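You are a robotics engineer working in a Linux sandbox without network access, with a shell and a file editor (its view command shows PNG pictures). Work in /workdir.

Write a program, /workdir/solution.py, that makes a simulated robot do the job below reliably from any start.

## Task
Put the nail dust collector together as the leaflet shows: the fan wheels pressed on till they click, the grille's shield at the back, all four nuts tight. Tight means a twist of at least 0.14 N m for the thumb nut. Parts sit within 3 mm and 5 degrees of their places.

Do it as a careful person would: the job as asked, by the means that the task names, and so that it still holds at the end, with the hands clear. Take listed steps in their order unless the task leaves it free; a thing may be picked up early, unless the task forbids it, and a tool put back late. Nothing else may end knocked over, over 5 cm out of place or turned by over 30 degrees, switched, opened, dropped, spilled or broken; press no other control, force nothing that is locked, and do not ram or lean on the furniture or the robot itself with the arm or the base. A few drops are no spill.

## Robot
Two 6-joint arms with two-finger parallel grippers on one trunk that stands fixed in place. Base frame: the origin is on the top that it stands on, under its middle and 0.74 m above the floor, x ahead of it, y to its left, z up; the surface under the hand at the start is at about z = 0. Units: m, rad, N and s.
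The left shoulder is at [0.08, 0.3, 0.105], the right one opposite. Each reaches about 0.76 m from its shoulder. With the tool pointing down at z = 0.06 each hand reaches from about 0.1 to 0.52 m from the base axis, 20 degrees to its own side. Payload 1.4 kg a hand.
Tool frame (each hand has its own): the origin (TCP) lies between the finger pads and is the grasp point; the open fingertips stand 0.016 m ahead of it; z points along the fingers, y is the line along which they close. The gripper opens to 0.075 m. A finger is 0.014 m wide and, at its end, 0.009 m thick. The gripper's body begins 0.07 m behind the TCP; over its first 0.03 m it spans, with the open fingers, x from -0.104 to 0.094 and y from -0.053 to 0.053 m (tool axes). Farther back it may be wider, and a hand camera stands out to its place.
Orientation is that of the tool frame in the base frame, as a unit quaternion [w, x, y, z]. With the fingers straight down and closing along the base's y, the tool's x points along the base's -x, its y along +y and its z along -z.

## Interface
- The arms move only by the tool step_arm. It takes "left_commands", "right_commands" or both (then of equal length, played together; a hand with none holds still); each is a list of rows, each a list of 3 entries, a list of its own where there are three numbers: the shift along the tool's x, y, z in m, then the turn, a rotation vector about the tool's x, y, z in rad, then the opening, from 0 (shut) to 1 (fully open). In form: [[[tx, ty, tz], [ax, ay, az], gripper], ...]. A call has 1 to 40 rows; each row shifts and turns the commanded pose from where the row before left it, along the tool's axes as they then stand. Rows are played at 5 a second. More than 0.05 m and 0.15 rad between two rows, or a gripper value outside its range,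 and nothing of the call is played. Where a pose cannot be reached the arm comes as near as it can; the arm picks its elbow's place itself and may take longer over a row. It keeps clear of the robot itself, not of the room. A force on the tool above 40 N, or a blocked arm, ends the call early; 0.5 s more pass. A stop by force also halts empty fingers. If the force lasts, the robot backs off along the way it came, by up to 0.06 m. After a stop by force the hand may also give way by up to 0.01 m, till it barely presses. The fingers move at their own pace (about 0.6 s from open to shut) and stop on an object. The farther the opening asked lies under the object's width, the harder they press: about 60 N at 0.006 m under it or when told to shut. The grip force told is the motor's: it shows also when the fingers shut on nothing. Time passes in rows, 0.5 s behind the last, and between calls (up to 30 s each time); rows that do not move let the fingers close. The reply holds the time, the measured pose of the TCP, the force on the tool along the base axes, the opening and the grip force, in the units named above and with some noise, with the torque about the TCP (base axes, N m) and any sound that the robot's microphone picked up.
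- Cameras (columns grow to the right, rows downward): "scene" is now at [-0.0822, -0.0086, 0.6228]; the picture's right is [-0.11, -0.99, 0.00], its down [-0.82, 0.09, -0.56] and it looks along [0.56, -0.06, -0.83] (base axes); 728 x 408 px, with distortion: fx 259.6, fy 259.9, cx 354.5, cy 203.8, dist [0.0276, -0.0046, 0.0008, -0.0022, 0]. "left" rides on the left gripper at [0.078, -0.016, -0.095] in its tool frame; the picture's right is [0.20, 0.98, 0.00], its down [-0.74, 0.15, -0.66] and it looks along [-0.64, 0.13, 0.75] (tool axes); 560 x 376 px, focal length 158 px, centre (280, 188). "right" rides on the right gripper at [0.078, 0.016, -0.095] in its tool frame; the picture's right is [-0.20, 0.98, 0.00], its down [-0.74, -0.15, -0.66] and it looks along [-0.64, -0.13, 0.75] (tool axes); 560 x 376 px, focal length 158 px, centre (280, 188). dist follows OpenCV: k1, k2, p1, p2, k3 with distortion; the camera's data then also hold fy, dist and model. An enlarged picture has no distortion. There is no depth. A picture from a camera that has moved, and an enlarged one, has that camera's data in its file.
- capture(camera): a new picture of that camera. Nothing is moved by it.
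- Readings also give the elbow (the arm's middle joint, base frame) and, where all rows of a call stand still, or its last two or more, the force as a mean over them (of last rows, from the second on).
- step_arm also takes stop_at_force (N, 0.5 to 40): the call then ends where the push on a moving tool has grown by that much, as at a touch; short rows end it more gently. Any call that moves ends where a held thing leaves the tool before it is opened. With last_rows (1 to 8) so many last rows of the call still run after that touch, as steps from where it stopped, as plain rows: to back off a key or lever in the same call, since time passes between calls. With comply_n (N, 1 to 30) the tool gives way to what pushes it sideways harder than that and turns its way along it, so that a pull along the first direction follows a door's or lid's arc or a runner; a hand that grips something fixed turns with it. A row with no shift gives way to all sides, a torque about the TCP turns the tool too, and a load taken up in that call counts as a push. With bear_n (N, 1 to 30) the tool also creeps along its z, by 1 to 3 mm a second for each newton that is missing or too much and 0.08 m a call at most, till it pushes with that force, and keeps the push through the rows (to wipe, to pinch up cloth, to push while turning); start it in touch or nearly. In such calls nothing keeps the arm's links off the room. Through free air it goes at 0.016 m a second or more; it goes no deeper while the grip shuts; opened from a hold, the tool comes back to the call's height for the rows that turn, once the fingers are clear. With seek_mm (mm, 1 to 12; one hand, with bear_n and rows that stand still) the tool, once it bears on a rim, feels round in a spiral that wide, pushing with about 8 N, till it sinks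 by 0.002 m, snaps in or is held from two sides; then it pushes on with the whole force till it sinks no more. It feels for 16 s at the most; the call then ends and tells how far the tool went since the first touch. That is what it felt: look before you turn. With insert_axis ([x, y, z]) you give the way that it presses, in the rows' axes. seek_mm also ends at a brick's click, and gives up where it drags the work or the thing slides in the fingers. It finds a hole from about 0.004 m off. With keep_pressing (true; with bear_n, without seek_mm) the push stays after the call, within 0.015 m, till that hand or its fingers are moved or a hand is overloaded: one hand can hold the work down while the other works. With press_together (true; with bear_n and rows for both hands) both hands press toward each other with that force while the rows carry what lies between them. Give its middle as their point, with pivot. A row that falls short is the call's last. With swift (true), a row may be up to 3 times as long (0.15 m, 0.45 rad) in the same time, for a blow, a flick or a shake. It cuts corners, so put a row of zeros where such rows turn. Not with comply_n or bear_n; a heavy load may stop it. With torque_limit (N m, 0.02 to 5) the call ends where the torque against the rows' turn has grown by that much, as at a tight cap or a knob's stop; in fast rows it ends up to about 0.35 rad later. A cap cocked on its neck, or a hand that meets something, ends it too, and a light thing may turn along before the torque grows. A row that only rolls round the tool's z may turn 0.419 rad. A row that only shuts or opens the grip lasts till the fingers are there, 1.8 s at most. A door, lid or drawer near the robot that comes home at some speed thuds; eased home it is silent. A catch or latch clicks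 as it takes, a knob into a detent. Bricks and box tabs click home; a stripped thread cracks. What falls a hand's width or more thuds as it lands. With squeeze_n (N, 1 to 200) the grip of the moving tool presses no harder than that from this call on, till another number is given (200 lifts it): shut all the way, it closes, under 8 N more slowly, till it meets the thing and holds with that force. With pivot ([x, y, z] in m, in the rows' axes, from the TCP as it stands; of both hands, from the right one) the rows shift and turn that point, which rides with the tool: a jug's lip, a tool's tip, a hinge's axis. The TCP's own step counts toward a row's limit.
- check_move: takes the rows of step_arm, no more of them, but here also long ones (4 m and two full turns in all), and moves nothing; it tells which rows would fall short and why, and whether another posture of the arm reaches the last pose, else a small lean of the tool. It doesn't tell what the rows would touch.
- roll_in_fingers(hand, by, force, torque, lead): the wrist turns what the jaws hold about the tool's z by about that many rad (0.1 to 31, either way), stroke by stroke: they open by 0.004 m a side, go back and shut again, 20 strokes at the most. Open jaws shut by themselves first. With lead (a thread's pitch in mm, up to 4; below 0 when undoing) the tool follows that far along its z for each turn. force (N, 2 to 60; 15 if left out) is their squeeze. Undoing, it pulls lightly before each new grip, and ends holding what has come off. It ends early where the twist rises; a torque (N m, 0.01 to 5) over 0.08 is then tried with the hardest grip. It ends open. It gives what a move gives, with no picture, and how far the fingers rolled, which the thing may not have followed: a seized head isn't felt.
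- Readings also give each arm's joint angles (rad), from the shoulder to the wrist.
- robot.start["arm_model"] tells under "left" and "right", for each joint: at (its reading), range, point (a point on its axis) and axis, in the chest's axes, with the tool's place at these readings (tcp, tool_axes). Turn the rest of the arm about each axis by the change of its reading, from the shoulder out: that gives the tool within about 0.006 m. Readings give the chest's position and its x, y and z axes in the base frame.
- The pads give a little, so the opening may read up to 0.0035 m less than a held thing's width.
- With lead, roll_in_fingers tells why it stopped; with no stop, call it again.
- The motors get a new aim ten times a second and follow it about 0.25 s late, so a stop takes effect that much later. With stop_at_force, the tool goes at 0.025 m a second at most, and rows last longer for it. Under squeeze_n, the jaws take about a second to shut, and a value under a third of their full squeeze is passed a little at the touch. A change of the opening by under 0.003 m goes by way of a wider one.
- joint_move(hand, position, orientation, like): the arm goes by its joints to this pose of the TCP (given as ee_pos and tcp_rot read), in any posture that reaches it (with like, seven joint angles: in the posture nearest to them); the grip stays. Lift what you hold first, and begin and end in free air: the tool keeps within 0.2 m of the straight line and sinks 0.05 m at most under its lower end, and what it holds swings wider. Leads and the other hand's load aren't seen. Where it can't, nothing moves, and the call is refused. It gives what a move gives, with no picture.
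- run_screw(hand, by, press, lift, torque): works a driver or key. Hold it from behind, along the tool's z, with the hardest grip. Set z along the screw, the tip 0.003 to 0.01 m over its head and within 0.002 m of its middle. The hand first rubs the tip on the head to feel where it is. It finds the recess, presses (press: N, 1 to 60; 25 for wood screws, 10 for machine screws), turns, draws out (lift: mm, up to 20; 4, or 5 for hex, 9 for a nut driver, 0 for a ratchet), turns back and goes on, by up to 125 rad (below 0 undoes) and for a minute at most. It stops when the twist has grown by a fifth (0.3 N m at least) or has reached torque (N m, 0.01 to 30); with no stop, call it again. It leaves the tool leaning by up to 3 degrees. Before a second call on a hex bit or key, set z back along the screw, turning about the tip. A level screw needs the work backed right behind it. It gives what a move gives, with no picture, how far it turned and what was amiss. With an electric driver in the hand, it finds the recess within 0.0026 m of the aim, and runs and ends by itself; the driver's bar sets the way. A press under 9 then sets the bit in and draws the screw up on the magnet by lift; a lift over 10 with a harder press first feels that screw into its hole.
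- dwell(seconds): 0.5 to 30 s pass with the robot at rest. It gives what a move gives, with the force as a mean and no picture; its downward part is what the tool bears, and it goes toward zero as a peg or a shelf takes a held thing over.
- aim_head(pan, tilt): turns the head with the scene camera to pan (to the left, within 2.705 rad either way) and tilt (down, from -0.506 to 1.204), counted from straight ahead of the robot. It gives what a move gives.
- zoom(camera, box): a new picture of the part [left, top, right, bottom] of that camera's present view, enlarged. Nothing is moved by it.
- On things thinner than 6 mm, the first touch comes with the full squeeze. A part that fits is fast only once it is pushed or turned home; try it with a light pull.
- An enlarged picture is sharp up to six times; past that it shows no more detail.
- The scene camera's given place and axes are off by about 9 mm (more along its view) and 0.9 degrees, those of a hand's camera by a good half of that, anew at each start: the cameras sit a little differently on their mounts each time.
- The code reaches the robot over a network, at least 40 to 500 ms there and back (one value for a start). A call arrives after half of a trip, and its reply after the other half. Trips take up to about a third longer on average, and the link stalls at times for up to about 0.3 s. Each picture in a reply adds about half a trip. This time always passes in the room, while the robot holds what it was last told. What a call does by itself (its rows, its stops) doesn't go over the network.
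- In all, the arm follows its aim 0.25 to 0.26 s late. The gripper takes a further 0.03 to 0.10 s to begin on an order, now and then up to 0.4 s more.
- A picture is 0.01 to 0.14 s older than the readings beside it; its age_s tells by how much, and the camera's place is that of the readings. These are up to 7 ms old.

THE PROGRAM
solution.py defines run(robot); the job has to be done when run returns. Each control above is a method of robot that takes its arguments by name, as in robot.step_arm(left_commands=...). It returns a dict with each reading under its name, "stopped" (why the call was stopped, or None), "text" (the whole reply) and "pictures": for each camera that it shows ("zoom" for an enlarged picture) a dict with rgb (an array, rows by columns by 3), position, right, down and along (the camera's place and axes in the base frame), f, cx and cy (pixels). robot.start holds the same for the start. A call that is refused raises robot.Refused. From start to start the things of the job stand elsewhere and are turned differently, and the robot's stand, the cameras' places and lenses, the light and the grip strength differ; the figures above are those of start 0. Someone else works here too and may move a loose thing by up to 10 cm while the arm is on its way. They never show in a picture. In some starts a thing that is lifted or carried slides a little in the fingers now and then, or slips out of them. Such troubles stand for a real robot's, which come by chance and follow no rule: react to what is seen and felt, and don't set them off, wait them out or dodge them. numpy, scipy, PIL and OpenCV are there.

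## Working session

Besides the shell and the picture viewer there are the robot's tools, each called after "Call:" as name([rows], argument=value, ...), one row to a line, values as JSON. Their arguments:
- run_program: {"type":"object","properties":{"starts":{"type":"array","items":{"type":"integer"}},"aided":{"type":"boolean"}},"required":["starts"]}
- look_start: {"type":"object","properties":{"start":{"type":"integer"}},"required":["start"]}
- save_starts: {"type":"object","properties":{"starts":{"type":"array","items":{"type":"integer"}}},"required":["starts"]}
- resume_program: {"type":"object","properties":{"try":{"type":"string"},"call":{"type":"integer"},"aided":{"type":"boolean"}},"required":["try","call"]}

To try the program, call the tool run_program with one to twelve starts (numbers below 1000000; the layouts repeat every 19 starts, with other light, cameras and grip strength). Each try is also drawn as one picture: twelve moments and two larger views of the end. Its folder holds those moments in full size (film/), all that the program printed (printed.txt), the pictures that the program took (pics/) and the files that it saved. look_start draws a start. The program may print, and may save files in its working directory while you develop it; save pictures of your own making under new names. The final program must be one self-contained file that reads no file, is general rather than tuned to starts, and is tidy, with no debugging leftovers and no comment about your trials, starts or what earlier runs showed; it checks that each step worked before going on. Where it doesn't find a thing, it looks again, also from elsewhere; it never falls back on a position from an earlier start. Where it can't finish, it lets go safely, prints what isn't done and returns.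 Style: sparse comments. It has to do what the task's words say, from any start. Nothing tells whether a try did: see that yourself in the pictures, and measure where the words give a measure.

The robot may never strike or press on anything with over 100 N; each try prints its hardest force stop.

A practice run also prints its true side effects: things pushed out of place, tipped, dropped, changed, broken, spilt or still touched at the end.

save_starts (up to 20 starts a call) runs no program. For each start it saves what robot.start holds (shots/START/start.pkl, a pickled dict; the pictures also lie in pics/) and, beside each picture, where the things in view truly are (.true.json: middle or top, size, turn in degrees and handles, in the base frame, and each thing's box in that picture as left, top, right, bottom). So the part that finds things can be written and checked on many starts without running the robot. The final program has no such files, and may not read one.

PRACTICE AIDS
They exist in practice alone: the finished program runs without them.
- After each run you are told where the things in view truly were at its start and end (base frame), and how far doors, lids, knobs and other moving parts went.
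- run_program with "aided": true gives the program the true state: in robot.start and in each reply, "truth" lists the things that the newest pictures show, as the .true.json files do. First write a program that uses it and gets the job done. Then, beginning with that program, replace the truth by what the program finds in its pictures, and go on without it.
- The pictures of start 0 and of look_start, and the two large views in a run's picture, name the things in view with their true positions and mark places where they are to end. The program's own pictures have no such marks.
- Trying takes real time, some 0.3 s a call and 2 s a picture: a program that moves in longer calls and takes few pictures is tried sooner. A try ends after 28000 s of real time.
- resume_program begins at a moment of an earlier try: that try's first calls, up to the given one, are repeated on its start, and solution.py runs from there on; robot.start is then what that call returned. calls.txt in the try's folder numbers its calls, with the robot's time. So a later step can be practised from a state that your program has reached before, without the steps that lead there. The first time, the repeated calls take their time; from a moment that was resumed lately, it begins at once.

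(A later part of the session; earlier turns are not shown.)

```bash
cd /workdir && sed -n 1181,1700p solution.py
```

```text
def find_stud(view, base):
    """Where a stud stands on the grille, from its grey tip against the copper, and how clearly it shows."""
    grid = np.arange(-4, 4, .15) * MM
    shifts = np.stack(np.meshgrid(grid, grid, 0), -1).reshape(-1, 3)
    T, radius = inv(view.T) @ base, 2.3 * MM
    tip = move(T, shifts + .0098 * UP)
    u = view.project(tip)
    ahead = unit(view.project(tip + T[:3, 2] * MM) - u).mean(0)
    angles = np.r_[np.linspace(-1, 1, 13), [-1, 1] * 4] * np.pi / 2
    normal = np.outer(np.cos(angles), ahead) + np.outer(np.sin(angles), ahead[::-1] * [-1, 1])
    outline = normal - np.outer(np.r_[np.zeros(13), np.repeat([.3, .6, .9, 1.2], 2)], ahead)
    size = radius * view.f / tip[:, 2].mean()
    outer, inner = (view.sample(view.tints, u[:, None] + (outline + k * normal) * size)[..., 0] for k in (.2, -.2))
    contrast = np.clip(outer - inner, -.1, .3).mean(1)
    return base @ pose(shifts[contrast.argmax()]), contrast.max()


def find_leaflet(views, facing):
    """The leaning board whose pale outline matches best, among those that face a point."""
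    corners = np.array([(-208, -91, 2), (208, -91, 2), (208, 55, 265), (-208, 55, 265), (-208, -91, 2)]) * MM
    P = np.vstack([np.linspace(a, b, 14)[1:-1] for a, b in zip(corners, corners[1:])])
    sides = unit(np.diff(corners, axis=0))
    along, inward = np.repeat(sides, 12, 0), np.repeat(np.roll(sides, -1, 0), 12, 0)

    def match(view, pale, T, shifts):
        u, ahead, inner, outer = (view.project(move(inv(view.T) @ T, P + step) + shifts @ view.T[:3, :3])
                                  for step in (0, along * MM, inward * .01, inward * -.01))
        inner, outer = view.sample(pale, inner), view.sample(pale, outer)
        edge = view.strength(u, unit(ahead - u)[..., ::-1] * [-1, 1])
        return np.where(view.shows(u), inner * (edge + 1 - outer), .4).mean(1)

    pales = []
    for view in views:
        tint = view.tints[..., :2].sum(2)
        wood = view.project(move(inv(view.T), np.random.default_rng(0).uniform([.05, -.3, 0], [.35, 0, 0], (200, 3))))
        pales.append(ramp(np.median(view.sample(tint, wood[None])) - tint, .08, .2).astype(np.float32))
    centre = polar(.33, -1.05)
    best = 0, flat(*centre, np.arctan2(*(centre - facing)[::-1]) - np.pi / 2)
    for radius, step, turn, fine in ((.16, .008, 45, 3), (.016, .002, 4, .5)):
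        T, grid = best[1], np.arange(-radius, radius, step)
        shifts = np.stack(np.meshgrid(grid, grid, 0), -1).reshape(-1, 1, 3)
        for yaw in np.arange(-turn, turn, fine) * DEG:
            score = sum(match(view, pale, T @ flat(0, 0, yaw), shifts) for view, pale in zip(views, pales))
            if score.max() > best[0]:
                best = score.max(), pose(shifts[score.argmax(), 0]) @ T @ flat(0, 0, yaw)
    return best[1]


def find_table(view, things):
    """The outline of the wooden top, kept a little inside its edges; the robot stands on it too."""
    xy, known, *tints = top_view(view, TABLE_MIDDLE, 130, .005, 0.)
    wood = cv2.morphologyEx((known & is_wood(*tints)).astype(np.uint8), cv2.MORPH_OPEN, disc(4))
    count, labels, sizes, _ = cv2.connectedComponentsWithStats(cv2.erode(wood, disc(2)))
    points = [xy[labels == 1 + sizes[1:, cv2.CC_STAT_AREA].argmax()]] if count > 1 else []
    points += [footprint(t.shape, t.T, -.005) for t in things] + [[FOOT, FOOT * [1, -1], (-.05, -.15)]]
    return cv2.convexHull(np.vstack(points).astype(np.float32))[:, 0]


# ---------------------------------------------------------------- grasps and places

TIP = .016
# Width between the pads, the point that they take (y, z), the top of what they take, and the ways they may close.
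HOLDS = {
    'case': (10.4, (-18.6, 52), 65, (0, 180)),
    'motor': (32, (0, 17), 20, range(0, 360, 15)),
    'wheel': (23.3, (0, 13), 16, range(0, 360, 15)),
    'guard': (5.2, (0, 12), 22, (90, 270)),
    'filter': (6.2, (0, 15.5), 21, (90, 270)),
    'grille': (3.2, (48.8, 12), 28, (0, 180)),
    'nut': (21.5, (0, 9), 16, range(0, 360, 15)),
    'rest': (46, (0, 25), 36, (0, 180)),
}
# Places in the case, how far above its place a part first meets the case, and from how far it may slide home.
SEATS = {
    'motor': ([(x, y, 5.4) for x, y in WELLS], 11, 2.5),
    'wheel': ([(x, y, 23) for x, y in WELLS], 10, 2),
    'guard': ([(0, 29.5, 40)], 24.8, 0),
    'filter': ([(-43.6, 29.5, 43), (43.6, 29.5, 43)], 21.8, 0),
    'grille': ([(0, 29.5, 64.8)], 14.2, 0),
    'nut': ([(x, y, 67.8) for x, y in STUDS], 11.2, 5),
    'rest': ([(0, -57, 42.8)], 8, 0),
}
# The hand's tilt that keeps the fingers' broad backs off the wells.
TILTS = {'motor': -18, 'wheel': -8}
# Where the fingertips may press to drag a part.
PRESS = {
    'motor': [(0, 0, 27.5)],
    'wheel': [(0, 0, 16)],
    'guard': [(x, 0, 2.8) for x in (-68, -35, 35, 68)],
    'filter': [(x, y, 8.8) for x in (-15, 15) for y in (-12, 0, 12)],
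    'grille': [(x, 0, 3) for x in (-70, 0, 70)],
    'nut': [(0, 0, 16.4)],
    'rest': [(x, 0, 35) for x in (-60, -30, 0, 30, 60)],
}


def width_of(kind):
    return HOLDS[kind][0] * MM


def turns_of(kind, step=15):
    """The turns about its upright axis that leave a part looking the same."""
    if SHAPES[kind].round:
        return [flat(0, 0, a * DEG) for a in range(0, 360, step)]
    return [np.eye(4)] if kind in ONE_WAY else [np.eye(4), flat(0, 0, np.pi)]


def hold(kind, yaw, tilt, side=0.):
    """The tool's pose in the part's frame."""
    y, z = np.array(HOLDS[kind][1]) * MM
    # Long parts are taken off their middle, so that the camera sees their near end.
    aside = {'grille': .024, 'rest': .016}.get(kind, 0)
    return flat(0, y, yaw, z) @ pose([-aside, 0, 0], DOWN @ rot([0, tilt, 0]) @ rot([side, 0, 0])) @ pose((.005 - TIP) * UP)


def righted(kind, G):
    """A hold with its tilt cut down to what the hand can do at the table; a fallen part tips the rest of the way."""
    return hold(kind, np.arctan2(-G[0, 1], G[1, 1]), np.clip(np.arctan2(G[2, 0], -G[2, 2]), -36 * DEG, 20 * DEG))


def strain(q):
    """Grows as the joints near their limits."""
    room = np.minimum(q - Q_LOW, Q_HIGH - q) / [.3, .3, .5, .15, .3, .3]
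    return (np.maximum(1 - room, 0) ** 2).sum() * 2 + .15 * abs(q[5])


class Room:
    """Judges tool poses against the things that stand around."""

    def __init__(self, things, fixed, gap, margins=(.004, .008, .012)):
        self.tight = Relief(things, fixed, margins[0])
        self.wider = [Relief(things, fixed, margin, .006) for margin in margins[1:]]
        self.hand = hand_points(gap)
        self.sightline = np.linspace([0, 0, TIP], CAMERA[:3, 3], 12)

    def cost(self, T):
        q = ik(T)
        if q is None:
            return np.inf
        P, folded = arm_points(q, self.hand)[0], fold(q, self.hand)
        P[:, 2] -= .08 * np.clip(np.linalg.norm(P - T[:3, 3], axis=1) - .04, 0, .12)
        if folded < .03 or self.tight.clearance(P) < 0:
            return np.inf
        crowded = np.mean([relief.clearance(P) < 0 for relief in self.wider]) + 70 * max(.06 - folded, 0)
        return strain(q) + 1.5 * crowded + 2 * (self.tight.clearance(move(T, self.sightline)) < 0)


def untried(T, refused):
    return all(np.abs(T - other).max() > .05 for other in refused)


def near_robot(T):
    return np.hypot(*T[:2, 3]) < .19 or reach_of(T) < .18


def ranked_holds(kind, T, room, tilts=range(-40, 41, 8), sides=(0,)):
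    """Feasible holds as (cost, tool pose in the part's frame), the cheapest first."""
    options, steepest = [], .45 if kind in TUMBLERS else .8
    for penalty, tilt in sorted((abs(tilt - TILTS.get(kind, 0)) / 8 + 2 * (abs(tilt + 4) > 15), tilt) for tilt in tilts):
        if options and min(o[0] for o in options) < penalty - 2 and not near_robot(T):
            break
        for yaw, side in product(HOLDS[kind][3], sides):
            G = hold(kind, yaw * DEG, tilt * DEG, side * DEG)
            # A fallen part is taken with the pads side by side.
            slant = 0 if side else abs((T @ G)[2, 1])
            cost = room.cost(T @ G) + penalty + abs(side) / 8 + 8 * slant if slant < steepest else np.inf
            options += [(cost, G)] * int(cost < np.inf)
    return sorted(options, key=lambda o: o[0])


def fallen_holds(thing, room):
    """What has tipped over is taken at its middle, so that the hand can turn it far; the rest as deep as there is room."""
    kind, T = thing.kind, thing.T
    if kind in TUMBLERS and lean_of(T) > 20 * DEG:
        poses = [pose(np.maximum(thing.middle, [-np.inf, -np.inf, .0115]) - move(T, HOLDS[kind][1][1] * MM * UP)) @ T]
    else:
        poses = [T @ pose(share * (HOLDS[kind][2] - HOLDS[kind][1][1] + 5) * MM * UP) for share in (0, .25, .5)]
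    tilts = range(-176, 177, 8) if len(poses) == 1 else range(-40, 41, 8)
    return [(cost + 2 * i, inv(T) @ P @ G) for i, P in enumerate(poses) for cost, G in ranked_holds(kind, P, room, tilts)]


def pinches(thing, room):
    """Holds on the rim of an overturned plate, as (cost, the tool's pose as it reaches in, and once the plate lies in line)."""
    half, options = np.r_[thing.shape.half, thing.shape.prisms[0][-1] / 2], []
    for side, along, swing, dive, roll in product(range(0, 360, 90), (-.7, 0, .7), (-35, 0, 35), (10, 20, 30, 40), (0, 180)):
        rim = pose(rot([0, 0, side * DEG]) @ [along, 1, 1] * half, rot([0, 0, (side + swing) * DEG]) @ rot([np.pi / 2, 0, 0]))
        G = rim @ pose([0, -.003 * dive * DEG, .008], rot([-dive * DEG, 0, 0])) @ flat(0, 0, roll * DEG, -.008)
        cost = room.cost(thing.T @ G) + dive / 10 + abs(swing) / 35 + abs(along)
        if cost < np.inf:
            options.append((cost + room.cost(thing.T @ G @ pose(-.03 * UP)), G, rim @ flat(0, 0, roll * DEG)))
    return sorted(options, key=lambda o: o[0])


def propped(shape, place, G):
    """A plate pinched by G, standing steeply on its far edge, so that it falls flat at a place when let go."""
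    T = place @ pose(R=rot(np.cross(UP, G[:3, 2]) * 50 * DEG))
    return raised(T, -move(T, shape.sole)[:, 2].min())


def best_turn(kind, place, G, room, step=15):
    """The cost and pose of the easiest way to set a part, held by G, at a place."""
    tool = raised(place, SEATS[kind][2] * MM)
    return min([(room.cost(tool @ turn @ G), place @ turn) for turn in turns_of(kind, step)], key=lambda o: o[0])


def dip(q, depth):
    """The turn of the shoulder alone that lowers the tool by depth; the other joints then stay stuck where they are."""
    return SHOULDER * depth / max(reach_of(fk(q)) - .02, .1)


def lookouts(target, relief, distance, seed=0):
    """Postures from which the hand camera sees a point, as (cost, posture)."""
    random, hand, found = np.random.default_rng(seed), hand_points(OPEN), []
    facing = rot([0, 0, np.arctan2(*(target[:2] - FOOT)[::-1])])
    for side, lean, roll, u, v, far in random.uniform([-.7, -1.35, -1.9, -1, -.8, .85], [.7, .2, 1.9, 1, -.3, 1.25], (2500, 6)):
        R = facing @ rot([side, lean, 0]) @ DOWN @ rot([0, 0, roll])
        ray = CAMERA[:3, :3] @ unit([u, v, 1])
        slant = np.arccos(-R[2] @ ray)
        q = ik(pose(target - R @ (ray * far * distance + CAMERA[:3, 3]), R)) if slant < 1.05 else None
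        if q is None or q[1] < FARTHEST_BACK or relief.clearance(arm_points(q, hand)[0]) < .035:
            continue
        hidden = relief.clearance(target - np.outer(np.linspace(.25, 1, 10), R @ ray * distance)) < 0
        found.append((2 * slant ** 2 + u * u + 8 * (v + .5) ** 2 + 3 * hidden + strain(q) / 3, q))
        if len(found) == 70:
            break
    return found


def footprint(shape, T, margin=0.):
    if shape.round:
        a = np.linspace(0, 2 * np.pi, 12, endpoint=False)
        rim = np.c_[np.cos(a), np.sin(a)] * (shape.half + margin)
    else:
        rim = np.array([[1, 1], [1, -1], [-1, -1], [-1, 1]]) * (shape.half + margin)
    return move(T, np.c_[rim, np.zeros(len(rim))])[:, :2].astype(np.float32)


def overlap(a, b):
    return cv2.intersectConvexConvex(a / MM, b / MM)[0]


def inside(hull, points):
    return all(cv2.pointPolygonTest(hull, (float(x), float(y)), False) >= 0 for x, y in points)


def case_places(case, others, pinned, fixed, table):
    """Places for the case with every stud in easy reach, and the parts in the way of each; the best first."""
    options = []
    prints = [footprint(t.shape, t.T) for t in others]
    blocked = Relief([], fixed, .03)
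    for reach in (.27, .29, .31, .33, .35):
        for bearing in np.arange(0, 56, 5) * DEG:
            for flip in (0, np.pi):
                for skewed in (0, -12, 12, -24, 24):
                    T = flat(*polar(reach, bearing), bearing + np.pi / 2 + flip + skewed * DEG)
                    far = max(reach_of(T @ pose([x * MM, y * MM, 0])) for x, y in STUDS)
                    if far > .37 or not inside(table, footprint(case.shape, T)) or blocked.at(move(T, case.shape.sole)).any():
                        continue
                    area = footprint(case.shape, T, .022)
                    clash = [t for t, p in zip(others, prints) if overlap(area, p) > 0]
                    cost = (sum({'nut': 1, 'motor': 1, 'wheel': 1.3}.get(t.kind, 20) for t in clash) + abs(skewed) / 30
                            + abs(reach - .33) * 15 + abs(wrap(yaw_of(T) - yaw_of(case.T))) + (flip > 0))
                    options += [(cost, T, clash)] * (not any(t in pinned for t in clash))
    return sorted(options, key=lambda o: o[0])


def free_places(thing, others, fixed, table, keep_off=()):
    """Clear places on the table for a part as (cost, pose), the best first."""
    taken = (Relief(others, fixed).map > 0).astype(np.uint8)
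    outside = np.ones_like(taken)
    cv2.fillConvexPoly(outside, Relief.cell(table)[:, ::-1].astype(np.int32), 0)
    for area in keep_off:
        cv2.fillConvexPoly(taken, Relief.cell(area)[:, ::-1].astype(np.int32), 1)
    space = cv2.distanceTransform(1 - taken, cv2.DIST_L2, 3) * Relief.CELL
    space = np.minimum(space, cv2.distanceTransform(1 - outside, cv2.DIST_L2, 3) * Relief.CELL + .01) * (1 - outside)
    options = []
    for yaw in [0] if thing.shape.round else np.arange(0, 360, 20) * DEG:
        sole = thing.shape.sole[:, :2] @ rot([0, 0, yaw])[:2, :2].T
        for reach in np.arange(.17, .52, .02):
            for bearing in np.arange(-25, 115, 1.1 / reach) * DEG:
                xy = polar(reach, bearing)
                room = space[tuple(Relief.cell(sole + xy).T)].min()
                if room > .012 and np.hypot(*xy) > .13:
                    options.append((.05 / min(room, .04) + 4 * np.linalg.norm(xy - thing.T[:2, 3])
                                    + 25 * max(abs(reach - .32) - .06, 0) + 2 * (np.hypot(*xy) < .19), xy, yaw))
    return [(cost, flat(*xy, yaw)) for cost, xy, yaw in sorted(options, key=lambda o: o[0])[:400]]


def plan_drag(thing, others, fixed, table):
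    """The shift that best brings a part to where it can be gripped."""
    relief = Relief(others, fixed, .008)
    room = Room(others, fixed, width_of(thing.kind) + .025, (.008, .016))
    sole = move(thing.T, thing.shape.sole)
    options = []
    for turn in (np.arange(-80, 81, 10) if reach_of(thing.T) > .24 else np.arange(0, 360, 15)) * DEG:
        way = -rot([0, 0, bearing_of(thing.T) + turn])[0] * [1, -1, 0]
        bumps = 0
        for length in np.arange(.02, .33, .02):
            T = pose(way * length) @ thing.T
            heights = relief.at(sole + way * length)
            if heights.max() > .045 or not inside(table, [T[:2, 3]]):
                break
            bumps += np.mean(heights > 0)
            holds = ranked_holds(thing.kind, T, room, range(-32, 33, 8)) if reach_of(T) < .62 else []
            cost = holds[0][0] if holds else 8 + 40 * max(reach_of(T) - .45, 0)
            options.append((cost + 10 * length + 60 * bumps + 3 * (bumps > 0), way * length))
            if cost < 1:
                break
    return min(options, key=lambda o: o[0]) if options else (np.inf, None)


def plan_press(thing, step, room, refused):
    """The pose from which the shut fingertips best press on a part to drag it."""
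    options = []
    for point, side, tilt, roll in product(np.array(PRESS[thing.kind]) * MM, np.array([0, 20, -20, -40, -60]) * DEG,
                                           np.arange(0, 70, 5) * DEG, (1.5, -1.5, 0)):
        touch = move(thing.T, point)
        R = rot([0, 0, bearing_of(thing.T) + side]) @ rot([0, -tilt, 0]) @ DOWN @ rot([0, 0, roll])
        T = pose(touch + (.001 + .009 * np.sin(tilt)) * UP - R[:, 2] * TIP, R)
        q = ik(T)
        if q is not None and untried(T, refused):
            # Swung far to the right, the shoulder comes close to the leaflet.
            options.append((2 * tilt + abs(side) + (roll == 0) + 20 * np.linalg.norm(touch[:2] - FOOT)
                            + 60 * np.hypot(*point[:2]) + 15 * max(-.42 - q[0], 0), T))
    best = np.inf, None
    for cost, T in sorted(options, key=lambda o: o[0]):
        if cost < best[0]:
            best = min(best, (cost + sum(room.cost(pose(step * k) @ T) for k in (0, .5, 1)), T), key=lambda o: o[0])
    return best[1]


# ---------------------------------------------------------------- the job

PARK = np.array([0, -.35, .85, .3, 1.57, 0])
ORDER = [(kind, i) for kind in ('motor', 'wheel', 'guard', 'filter', 'grille', 'nut', 'rest')
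         for i in range(len(SEATS[kind][0]))]


class Eyes:
    """What the robot knows of the table, and the moves that it makes to find out."""

    def __init__(self, robot):
        self.robot, self.arm = robot, Arm(robot)
        self.calibration = Calibration(self.arm)
        self.case = Thing('case', np.eye(4))
        self.things, self.seated, self.ghosts, self.refused = [], {}, [], []
        self.fixed, self.table, self.eye = robot_relief(self.arm), None, None
        self.held, self.hold, self.grip, self.source = None, None, None, None
        self.ready, self.troubles, self.random = False, 0, np.random.default_rng(0)

    def others(self, *skip):
        return [t for t in self.things if t is not self.held and t not in skip]

    def loose(self, kind=None):
        return [t for t in self.others(self.case) if t.seat is None and kind in (None, t.kind)]

    def missing(self, kind):
        return len(SEATS[kind][0]) - sum(t.kind == kind for t in self.things)

    def set_case(self, T):
        self.case.T = levelled(T)
        for thing in self.seated.values():
            thing.T = self.case.T @ thing.seat

    def body(self):
        """The case, in one piece with its grille once that is on."""
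        return Thing('closed', self.case.T) if ('grille', 0) in self.seated else self.case

    def hand(self):
        points = hand_points(max(self.arm.gap, self.arm.opening))
        return points if self.held is None else np.vstack([points, move(inv(self.grip), self.held.shape.sole)])

    def travel(self, goal):
        """Goes to a posture, or as near above it as is safe for a fast move."""
        arm = self.arm
        for _ in range(2):
            path = plan_travel(arm.target, goal, self.hand(), self.others(), self.fixed, arm.allows_path)
            if path is None:
                raise Trouble('no way leads there')
            # The first joint has some play, so it always arrives from the same side.
            path[-2:, 0] = path[-1, 0] + RUN_UP[0]
            stopped = arm.follow(list(path)) or arm.play([arm.aim - BASE * RUN_UP * k for k in (.5, 1)])
            if stopped:
                raise Trouble(f'the arm was stopped: {stopped}')
            if not arm.fell_short():
                return
        raise Trouble('the arm does not get there')

    def occluders(self, view, thing):
        within = [self.case] + [t for t in self.seated.values() if t.kind not in ('nut', 'rest')]
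        near = [(t.shape, t.T) for t in self.others(*within if thing.kind == 'closed' else [thing])
                if apart(t.T, view.T) < .35 or apart(t.T, thing.T) < .2]
        if self.held is not None and thing is not self.held:
            near.append((self.held.shape, self.arm.tool @ inv(self.grip)))
        return [(shape, inv(view.T) @ T) for shape, T in near]

    def measure(self, thing, view, T=None, across=.008, depth=.0035, lean=.009, turn=.04, rounds=2):
        """A thing's pose in a hand camera picture, and how well it matches."""
        T = thing.T if T is None else T
        seen = inv(view.T) @ T
        spread = [across, across, depth, lean, lean, .001 if thing.shape.round else turn]
        span = np.clip(2 * across * view.f / max(seen[2, 3], .05), 5, 70)
        seen, quality, _ = locate(view, thing.shape, seen, spread, span, self.occluders(view, thing), rounds=rounds)
        return view.T @ seen, quality

    def hide(self, view, things):
        for thing in things:
            for points in hulls(thing.shape, thing.T):
                X = move(inv(view.T), points)
                if X[:, 2].min() > .01:
                    view.cover(X)

    def overview(self):
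        """The scene camera's whole picture, and a sharper one of the table put together from enlargements."""
        robot = self.robot
        if self.eye is None:
            self.arm.follow([PARK])
            robot.aim_head(pan=-.45, tilt=.95)
        else:
            self.travel(PARK)
        whole = robot.capture(camera='scene')['pictures']['scene']
        size = np.tile(whole['rgb'].shape[1::-1], 2)
        boxes = [np.array([x - .34, y - .19, x + .34, y + .19]) * whole['f'] + [whole['cx'], whole['cy']] * 2
                 for y in (-.36, 0, .36) for x in (-.32, .32)]
        view = mosaic([robot.zoom(camera='scene', box=np.clip(b, 0, size).tolist())['pictures']['zoom'] for b in boxes])
        view.T = view.T if self.eye is None else self.eye
        cover_robot(view, self.arm.q)
        return View(whole), view

    def survey(self, anchored=False):
        """Finds all loose parts with the scene camera; anchored, it trusts the case to be where it is known."""
        first, known, lenience = self.eye is None, self.loose(), .1 * max(self.troubles - 1, 0)
        whole, view = self.overview()
        self.things = [self.case, *self.seated.values()]
        T, quality = (None, 0) if first else self.measure(self.body(), view, depth=.005, lean=.01)
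        if quality < GOOD and any(t.doubtful and t.astray for t in known):
            T, anchored = self.case.T, False
        elif quality < GOOD:
            anchored = False
            slack = 6 if first or self.case.doubtful else 1
            found = find(view, self.body().kind, TABLE_MIDDLE, .45, slack=slack, lenience=lenience)
            if not found:
                self.things += known
                raise Trouble('the case is not in sight')
            T = found[0][1]
        if first or anchored:
            view.T = self.eye = (self.case.T if anchored else levelled(T)) @ inv(T) @ view.T
        if not anchored:
            self.set_case(T)
        if first:
            views, correction = [View(self.robot.start['pictures']['scene']), whole], inv(whole.T) @ view.T
            for other in views:
                other.T = other.T @ correction
            self.leaflet_seen = inv(view.T) @ find_leaflet(views, self.case.T[:2, 3])
        self.leaflet = Thing('leaflet', levelled(view.T @ self.leaflet_seen))
        self.fixed = np.maximum(Relief([self.leaflet], None, .006).map, robot_relief(self.arm))
        self.hide(view, [self.leaflet, *self.things, *self.ghosts * (self.troubles % 2 == 0)])
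        for kind in ('grille', 'rest', 'filter', 'guard', 'wheel', 'motor', 'nut'):
            if self.missing(kind) > 0:
                found = find(view, kind, TABLE_MIDDLE, TABLE_RADIUS, self.missing(kind), lenience=lenience)
                self.things += [Thing(kind, levelled(T)) for _, T in found]
                self.hide(view, self.loose(kind))
        for thing in self.loose():
            fell = any(t.doubtful and t.kind == thing.kind for t in known)
            thing.doubtful = fell and all(t.doubtful or apart(t.T, thing.T) > .012 for t in known)
        # A part that is hidden now is looked for first where it was last seen.
        for thing in sorted(known, key=lambda t: t.doubtful):
            clear = all(apart(thing.T, t.T) > t.shape.half.min() + .01 for t in self.things
                        if t is not self.case or not t.doubtful)
            if self.missing(thing.kind) > 0 and (clear or thing.doubtful):
                self.things.append(thing)
        if first or anchored and not self.seated:
            self.table = find_table(view, self.things)

    def calibrate(self, count):
        """Looks at the case from several sides to learn the arm's errors and the case's place."""
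        arm, calibration, case = self.arm, self.calibration, self.case
        calibration.new_stand(case.T)
        relief, hand, random = Relief(self.others(), self.fixed, .03), hand_points(OPEN), np.random.default_rng(0)
        target, facing, postures = move(case.T, [0, .01, .04]), rot([0, 0, bearing_of(case.T)]), []
        samples = random.uniform([-.7, -1.1, -1.7, -.35, -.55, .18], [.7, 0, 1.7, .35, -.35, .27], (4000, 6))
        for side, lean, roll, u, v, far in samples:
            R = facing @ rot([side, lean, 0]) @ DOWN @ rot([0, 0, roll])
            ray = CAMERA[:3, :3] @ unit([u, v, 1])
            q = ik(pose(target - R @ (ray * far + CAMERA[:3, 3]), R), -.06) if R[2] @ ray < -.65 else None
            if q is not None and len(postures) < 60 and relief.clearance(arm_points(q, hand)[0]) > .04:
                postures.append(q)
        failures = 0
        while count:
            if failures > 3 or not postures:
                raise Trouble('the case cannot be measured')
            q = postures.pop(int(np.argmax([calibration.gain(q) - .15 * np.abs(q - arm.q).sum() for q in postures])))
            self.travel(q + RUN_UP)
            arm.follow([q], .01)
            view = arm.look()
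            found = calibration.add(view, self.occluders(view, case))
            count, failures = count - found, failures + (not found)
        self.set_case(calibration.stands[-1])

    def look_at(self, target, distance, unlike=None):
        def cost(lookout):
            shift = np.inf if unlike is None else np.linalg.norm((fk(lookout[1]) @ CAMERA - unlike)[:3, 3])
            return lookout[0] + .1 * np.abs(lookout[1] - self.arm.q).sum() + 30 * max(.11 - shift, 0)
        found = lookouts(target, Relief(self.others(), self.fixed, .015), distance, self.troubles)
        if not found:
            raise Trouble('no posture gives a view')
        self.travel(min(found, key=cost)[1])

    def examine(self, thing):
        """Looks from two sides at a part that may have fallen; returns whether it is there."""
        kind, sights = thing.kind, []
        for _ in range(2):
            self.look_at(thing.middle, .15 + thing.shape.half.max(), sights[0][0].T if sights else None)
            view = self.arm.look(thing.corners(), .04)
            self.hide(view, [t for t in self.others(thing) if t.kind == kind])
            sights.append((view, self.occluders(view, thing)))
        near = pose(thing.middle - thing.shape.top / 2 * UP)
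        seats = [self.case.T @ pose(np.array(seat) * MM) for seat in SEATS[kind][0]]
```

```bash
cd /workdir && sed -n 1701,2100p solution.py
```

```text
        T, quality = find_fallen(sights, kind, near, Relief(self.others(thing)), [thing.T, *seats])
        if quality < .45:
            return False
        thing.doubtful = lean_of(T) > (20 if kind in TUMBLERS else 8) * DEG or T[2, 3] > .01
        thing.shape, thing.T = (FALLEN[kind], T) if thing.doubtful else (SHAPES[kind], levelled(T))
        return True

    def confirm(self, thing):
        """Measures a loose part from here; where it has been moved, it is looked for round about."""
        close = self.arm.look(thing.corners(), .02)
        # A case that has slipped may rest on another part.
        spread = dict(depth=.008, lean=.05) if thing is self.case and thing.doubtful else {}
        T, quality = self.measure(thing, close, **spread)
        if thing.astray:
            thing.T = T if quality > .3 else thing.T
            return thing.T
        if thing.kind == 'grille' and quality < .75:
            # From afar, its shield may seem to be on the other side.
            T, quality = max((T, quality), self.measure(thing, close, thing.T @ flat(0, 0, np.pi)), key=lambda m: m[1])
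        if quality < GOOD:
            view = self.arm.look()
            self.hide(view, self.others(thing))
            found = find(view, thing.kind, thing.T[:2, 3], .13)
            if not found and thing is not self.case:
                self.things.remove(thing)
                self.ghosts.append(thing)
            if not found:
                raise Trouble(f'the {thing.kind} is not where it was')
            T = found[0][1]
        thing.T = levelled(T @ pose(.05 * UP) if thing is self.case else T)
        return T

    def hiding_places(self):
        """First where the scene camera cannot see, then everywhere else."""
        middle = self.case.T[:2, 3]
        rest = [polar(r, b) for r, b in ((.2, 1.6), (.36, 1.2), (.3, .5), (.3, -.4), (.5, 0), (.6, -.3), (.6, -.6))]
        return [polar(.12, -.3), middle + unit(middle - self.eye[:2, 3]) * .15, *rest, middle]

    def search(self, kind, places):
        """Looks round with the hand camera for a part that stands, then for one that has fallen."""
        suspects, ground = [], Relief(self.others())
        for place in places:
            try:
                self.look_at(np.r_[place, .01], .26)
            except Trouble:
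                continue
            view = self.arm.look()
            cover_robot(view, self.arm.q)
            self.hide(view, [self.leaflet, *[t for t in self.others() if t.kind == kind]])
            suspects += [(score, resting(SHAPES[kind], T, view.T[:3, 3], ground))
                         for score, T in spot_fallen(view, kind, place, .17, 2, .03)]
            self.hide(view, self.others())
            found = find(view, kind, place, .17, count=self.missing(kind))
            self.things += [Thing(kind, levelled(T)) for _, T in found]
            if found:
                return True
        suspects = [T for _, T in sorted(suspects, key=lambda s: -s[0]) if inside(self.table, [T[:2, 3]])]
        for _ in range(3):
            if suspects:
                thing = Thing(kind, suspects[0])
                suspects = [T for T in suspects if apart(T, thing.T) > .035]
                with suppress(Trouble):
                    if self.examine(thing):
                        self.things.append(thing)
                        return True
        return False


class Hands(Eyes):
    """Picking up, putting down and dragging."""

    def room(self, thing, gap, margins=(.004, .008, .012)):
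        return Room(self.others(thing), self.fixed, min(width_of(thing.kind) + gap, OPEN), margins)

    def holds(self, thing, place=None):
        """The holds that suit both the part where it lies and the place, the best first."""
        kind, room = thing.kind, self.room(thing, thing.leeway)
        if thing.astray:
            holds = fallen_holds(thing, self.room(thing, thing.leeway, (.002, .005, .008)))
        elif place is None:
            holds = ranked_holds(kind, thing.T, room)
        else:
            holds = ranked_holds(kind, thing.T, room, [-18] if kind == 'motor' else [-16, -8, 0, 8])
            room = self.seat_room(thing)
            holds = [(cost + best_turn(kind, place, G, room)[0], G) for cost, G in holds[:24]]
        holds = [(cost, G) for cost, G in holds if cost < np.inf and untried(thing.T @ G, self.refused)]
        # After a setback, another hold gets its chance.
        holds.sort(key=lambda o: o[0] + self.troubles * self.random.random())
        if not near_robot(thing.T):
            return holds
        holds = self.allowed(thing, holds)
        if not holds and place is None and thing.shape.round and not thing.astray:
            return self.allowed(thing, ranked_holds(kind, thing.T, room, range(-40, 41, 4), (-16, -8, 8, 16)))
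        return holds

    def allowed(self, thing, holds):
        """Close to the robot, the controller has the last word."""
        return list(islice((o for o in holds[:60] if self.arm.allows(ik(thing.T @ o[1]), width_of(thing.kind) + .022)), 4))

    def approach(self, T, height):
        """Goes to just above a pose; one that the arm does not get to is not tried again."""
        self.refused.append(T)
        self.travel(above(ik(T), height))
        self.refused.pop()

    def pick(self, thing, G):
        """Returns False if the part was not where the hold was planned for."""
        arm, kind, planned = self.arm, thing.kind, thing.T
        arm.opening = min(width_of(kind) + thing.leeway, OPEN)
        self.approach(planned @ G, .045)
        T = self.confirm(thing)
        self.source = thing.T
        if thing is self.case:
            T = raised(thing.T, np.clip((T @ G - thing.T @ G)[2, 3], -.007, .04 if thing.doubtful else .007))
        elif not thing.astray:
            if thing.shape.round:
                T = on_level(T, (arm.tool @ arm.mount)[:3, 3], levelled(planned, T[2, 3] / 2 - MM if kind == 'nut' else T[2, 3]))
            T = levelled(T, np.clip(T[2, 3], -.007, .007))
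        if apart(T, planned) > .008 or angle_between(T, planned) > .12:
            return False
        return self.take(thing, T, G)

    def take(self, thing, T, G):
        arm, kind = self.arm, thing.kind
        q = ik(T @ G, .02)
        if q is None:
            return False
        # The fingertips find their place above the part; the shoulder lowers them, helped only where it would stray.
        depth = .025 if lean_of(T) > .3 else (HOLDS[kind][2] - HOLDS[kind][1][1] + 7) * MM
        hover = q - dip(q, depth)
        stray = (inv(fk(q)) @ fk(hover))[1, 3]
        hover = shifted(hover, fk(q)[:3, 1] * (np.clip(stray, -.006, .006) - stray))
        descent = q - hover + 2 * FRICTION * np.sign(RUN_UP) * ((q - hover) * np.sign(RUN_UP) > .004)
        arm.follow([hover + RUN_UP], .015)
        miss = arm.settle(hover, tolerance=1.2 * MM)
        if miss > .005:
            self.refused.append(T @ G)
            return False
        thing.doubtful = True
        arm.play(np.linspace(arm.aim, arm.aim + descent, 2 + int(depth / .005))[1:])
        if np.linalg.norm((arm.tool - fk(q))[:3, 3]) > .0085:
            raise Trouble(f'the fingers do not get round the {kind}')
        arm.grip(0)
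        offset = untwist(inv(T @ G) @ arm.tool) * [1, 0, 1, 0, 1, 0]
        self.held, self.hold, self.grip = thing, G, G @ twist(offset)
        if not self.holding() or arm.gap > width_of(kind) + .004:
            self.held = None
            raise Trouble(f'the fingers missed the {kind}')
        return True

    def holding(self):
        return self.held is not None and self.arm.gap > max(width_of(self.held.kind) - .005, .0008)

    def check_held(self):
        if not self.holding():
            raise Slipped(f'the {self.held.kind} slipped out')

    def release(self, extra=.016, height=.035):
        thing, arm = self.held, self.arm
        thing.doubtful = thing.astray
        thing.T = levelled(arm.tool @ inv(self.grip)) if thing.seat is None else self.case.T @ thing.seat
        arm.play([(arm.aim + arm.reading) / 2, arm.reading - arm.lag])
        arm.grip(min(width_of(thing.kind) + extra, OPEN))
        self.held = None
        pinched = abs(self.grip[2, 1]) > .9
        arm.shift(unit(arm.tool[:3, 2] * [-1, -1, -.45]) * .05 if pinched else UP * height)

    def height(self, place):
        return move(inv(place), (self.arm.tool @ inv(self.grip))[:3, 3])[2]

    def put(self, T):
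        arm = self.arm
        q = ik(T @ self.grip, .03)
        if q is None:
            raise Trouble(f'the {self.held.kind} cannot be set down there')
        arm.shift(UP * .03)
        self.check_held()
        self.travel(above(q, .025))
        self.check_held()
        arm.follow([above(q, .012), q, above(q, -.006)], .008)
        if self.height(T) > .016:
            raise Trouble(f'the {self.held.kind} does not come down')
        self.release()

    def stow(self, thing, keep_off=(), *coming):
        """Takes a part to a clear place within easy reach."""
        def set_down(G):
            return righted(thing.kind, G) if thing.astray else G
        for _ in range(4):
            if not thing.astray:
                self.bring_near(thing)
            places = free_places(thing, self.others(thing), self.fixed, self.table, keep_off)
            room = Room([*self.others(thing), *coming], self.fixed, min(width_of(thing.kind) + .022, OPEN))
            options = []
            for cost, G in self.holds(thing)[:6]:
                for extra, place in places[:150:3]:
                    turns = turns_of(thing.kind, 45) if thing.shape.round else [np.eye(4)]
                    options += [(cost + extra + room.cost(tool) + 30 * max(.21 - reach_of(tool), 0), G, T)
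                                for T in place @ turns for tool in [T @ set_down(G)]]
                    if min(o[0] for o in options) < cost + extra:
                        break
            for cost, G, place in sorted(options, key=lambda o: o[0])[:30]:
                if cost < np.inf and self.arm.allows(ik(place @ set_down(G)), width_of(thing.kind) + .016):
                    break
            else:
                raise Trouble(f'there is no room for the {thing.kind}')
            if self.pick(thing, G):
                self.source, self.grip = place if thing.astray else thing.T, set_down(self.grip)
                return self.put(place)
        raise Trouble(f'the {thing.kind} does not stay in place')

    def turn_over(self, thing):
        """Pinches an overturned plate by its raised rim and lays it down the right way up."""
        arm, gap = self.arm, thing.shape.prisms[0][-1] + .016
        room = Room(self.others(thing), self.fixed, gap, (.002, .006, .012))
        places = free_places(thing, self.others(thing), self.fixed, self.table)
        options = [(cost + extra + room.cost(T @ pinch), G, pinch, T) for cost, G, pinch in pinches(thing, room)[:8]
                   for extra, place in places[::3] for T in [propped(thing.shape, place, pinch)]]
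        cost, G, pinch, place = min(options, key=lambda o: o[0], default=[np.inf] * 4)
        if cost == np.inf:
            raise Trouble(f'the {thing.kind} cannot be turned over')
        arm.opening = gap
        self.travel(above(ik(thing.T @ G @ pose(-.03 * UP)), .025))
        T = self.confirm(thing)
        path = np.array([ik(T @ G @ pose(depth * UP), .1) for depth in np.linspace(-.03, 0, 9)])
        arm.settle(path[0], tolerance=1.5 * MM)
        arm.glide(path)
        arm.grip(0, 10)
        self.held, self.hold, self.grip, self.source = thing, pinch, pinch, place
        arm.shift(UP * .025, .005)
        arm.grip(0)
        self.put(place)

    def retrieve(self):
        """Finds the parts that may have fallen, and stands them on the table again."""
        for _ in range(8):
            thing = next((t for t in self.loose() if t.doubtful), None)
            if thing is None:
                return
            if not self.examine(thing):
                self.things.remove(thing)
                self.search(thing.kind, [thing.middle[:2]])
            elif thing.astray:
                (self.turn_over if thing.kind in PLATES and thing.T[2, 2] < 0 else self.stow)(thing)
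        raise Trouble('a fallen part cannot be stood up')

    def bring_near(self, thing):
        """Drags a part that cannot be gripped well where it lies, after clearing its way if need be."""
        for _ in range(7):
            holds = self.holds(thing)
            now = holds[0][0] if holds else np.inf
            if now < 4.5 or holds and thing.shape.round:
                return
            cost, step = plan_drag(thing, self.others(thing), self.fixed, self.table)
            options = [(cost, None, step)]
            if cost > 5:
                for other in self.loose():
                    if other is not thing and reach_of(other.T) < reach_of(thing.T) and apart(other.T, thing.T) < .4:
                        cost, step = plan_drag(thing, self.others(thing, other), self.fixed, self.table)
                        holds = self.holds(other)
                        options.append((cost + 2 + (min(holds[0][0], 4) if holds else 4) / 2, other, step))
            cost, other, step = min(options, key=lambda o: o[0])
            if now < cost + 1:
                return
            if step is None:
                break
            if other is None:
                self.drag(thing, step)
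            else:
                lane = np.vstack([footprint(thing.shape, T, .02) for T in (thing.T, pose(step) @ thing.T)])
                self.stow(other, [cv2.convexHull(lane)[:, 0]])
        raise Trouble(f'the {thing.kind} is out of reach')

    def drag(self, thing, step):
        arm, planned = self.arm, thing.T
        room = Room(self.others(thing), self.fixed, 0)
        for step in (step, step / 2, step / 4):
            T = plan_press(thing, step, room, self.refused)
            if T is not None and (not near_robot(thing.T) or arm.allows(ik(T), 0)):
                break
        else:
            raise Trouble(f'the {thing.kind} is out of reach')
        arm.opening = 0
        self.approach(T, .035)
        seen = self.confirm(thing)
        q = ik(levelled(seen, seen[2, 3]) @ inv(planned) @ T, .03)
        if q is None or apart(seen, planned) > .012:
            return
        arm.follow([above(q, .012), q], .008)
        if apart(arm.tool, fk(q)) > .018:
            self.refused.append(T)
            raise Trouble('the arm does not get there')
        arm.play([arm.aim + lead(q, -7 * UP) * k for k in (.3, .6, 1, 1)])
        start = arm.tool[:3, 3]
        path, count = [], int(np.linalg.norm(step) / .01) + 1
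        for _ in range(count):
            q = shifted(q, step / count)
            path.append(q + lead(q, 3 * unit(step) - 7 * UP))
        arm.follow(path, .008)
        moved = (arm.tool[:3, 3] - start) * [1, 1, 0]
        arm.play([(arm.aim + arm.reading) / 2, arm.reading])
        arm.shift(UP * .05, .015)
        thing.T = pose(moved) @ thing.T
        self.confirm(thing)

    def hemmed_in(self, place):
        """The small parts that could hardly be gripped with the case at a place."""
        def ease(thing, *more):
            room = Room([*self.others(thing, self.case), *more], self.fixed, width_of(thing.kind) + .022)
            return min([cost for cost, _ in ranked_holds(thing.kind, thing.T, room)], default=np.inf)
        return [t for t in self.loose() if t.shape.round and apart(t.T, place) < .26
                and ease(t, Thing('case', place)) > max(5, ease(t) + .5)]

    def move_case(self):
        """Sets the case where the hand can come straight down on every stud."""
        case = self.case
        for _ in range(12):
            if not case.doubtful and max(reach_of(case.T @ pose([x * MM, y * MM, 0])) for x, y in STUDS) < .38:
                return
            holds = self.holds(case)
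            pinned = [t for t in self.loose() if case.doubtful and overlap(footprint(case.shape, case.T), footprint(t.shape, t.T))]
            for _, place, clash in case_places(case, self.loose(), pinned, self.fixed, self.table):
                room = Room(self.others(case, *clash), self.fixed, .03)
                options = [(cost + room.cost(place @ G), G) for cost, G in holds]
                cost, G = min(options, key=lambda o: o[0], default=(np.inf, None))
                if cost < np.inf:
                    break
            else:
                raise Trouble('there is no room for the case')
            clash = clash or [t for t in self.hemmed_in(place) if t not in pinned]
            if clash:
                for thing in sorted(clash, key=lambda t: -t.shape.half[0]):
                    self.stow(thing, [footprint(case.shape, place, .035)], Thing('case', place))
                self.survey()
            elif self.pick(case, G):
                self.carry_case(place)
                self.calibrate(3)
                self.survey(anchored=True)
        raise Trouble('the case could not be brought near')

    def carry_case(self, place):
        arm, weight = self.arm, 9 * UP
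        start, goal = arm.q, ik(place @ self.grip, .03)
        path = plan_travel(above(start, .02), above(goal, .02), self.hand(), self.others(), self.fixed, arm.allows_path, .022)
        if path is None:
            self.release()
            raise Trouble('no way leads there')
        arm.play([arm.aim + lead(start, weight) * k for k in (.3, .6, 1)])
        arm.follow([q + lead(q, weight) for q in (start, *path)], .012)
        self.check_held()
        arm.follow([q + lead(q, weight * k) for q, k in ((above(goal, .02), 1), (above(goal, -.003), 1), (goal, 0))], .006)
        self.release()
        self.set_case(self.case.T)


THREAD, PITCH, TIGHT = 5 * MM, .8 * MM, .2
TRIALS = [(0, 0), (0, 0), (1.5, 0), (0, 1.5), (-1.5, 0), (0, -1.5), (2, 2), (-2, -2), (2, -2), (-2, 2)]


class Job(Hands):
    def fetch(self, kind, seat):
        for _ in range(8):
            self.retrieve()
            if not self.loose(kind):
                self.survey()
            if not self.loose(kind):
                if not self.search(kind, self.hiding_places()):
                    raise Trouble(f'no {kind} is in sight')
                continue
            thing = min(self.loose(kind), key=lambda t: abs(reach_of(t.T) - .25))
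            self.bring_near(thing)
            holds = self.holds(thing, self.case.T @ seat)
            if not holds:
                self.stow(thing)
                continue
            G = holds[0][1]
            if kind in ('grille', 'rest'):
                self.preview(best_turn(kind, self.case.T @ seat, G, self.seat_room(thing))[1] @ G)
            if self.pick(thing, G):
                return thing
        raise Trouble(f'the {kind} could not be picked up')

    def sight_held(self, loosely):
        """Measures how the part sits in the fingers, in which it may have slid."""
        arm, thing = self.arm, self.held
        self.check_held()
        small = thing.kind == 'nut'
        view = arm.look(thing.corners(arm.tool @ inv(self.grip)), .015 if small else .008)
        camera, others = inv(arm.mount), self.occluders(view, thing)
        expected = camera @ inv(self.grip)
        best = 0, expected
        for slack, tilt in [(.4, 0), (1, 0), (5, 0), (3, 15), (3, -15)][loosely:3 if small else 5]:
            spread = np.array([1.5 * MM, .6 * MM, 1.5 * MM, .7 * DEG, 2 * DEG, .5 * DEG]) * [slack, 1, slack, 1, slack, 1]
            spread = np.sqrt(adjoint(self.grip) ** 2 @ spread ** 2)
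            if thing.shape.round:
                spread[5] = .001
            swing = pose(.011 * UP, rot([0, tilt * DEG, 0])) @ pose(-.011 * UP)
            seen, quality, _ = locate(view, thing.shape, camera @ swing @ inv(self.grip), spread,
                                      2 * slack * MM * view.f / .125, others)
            if quality > best[0] + .03:
```

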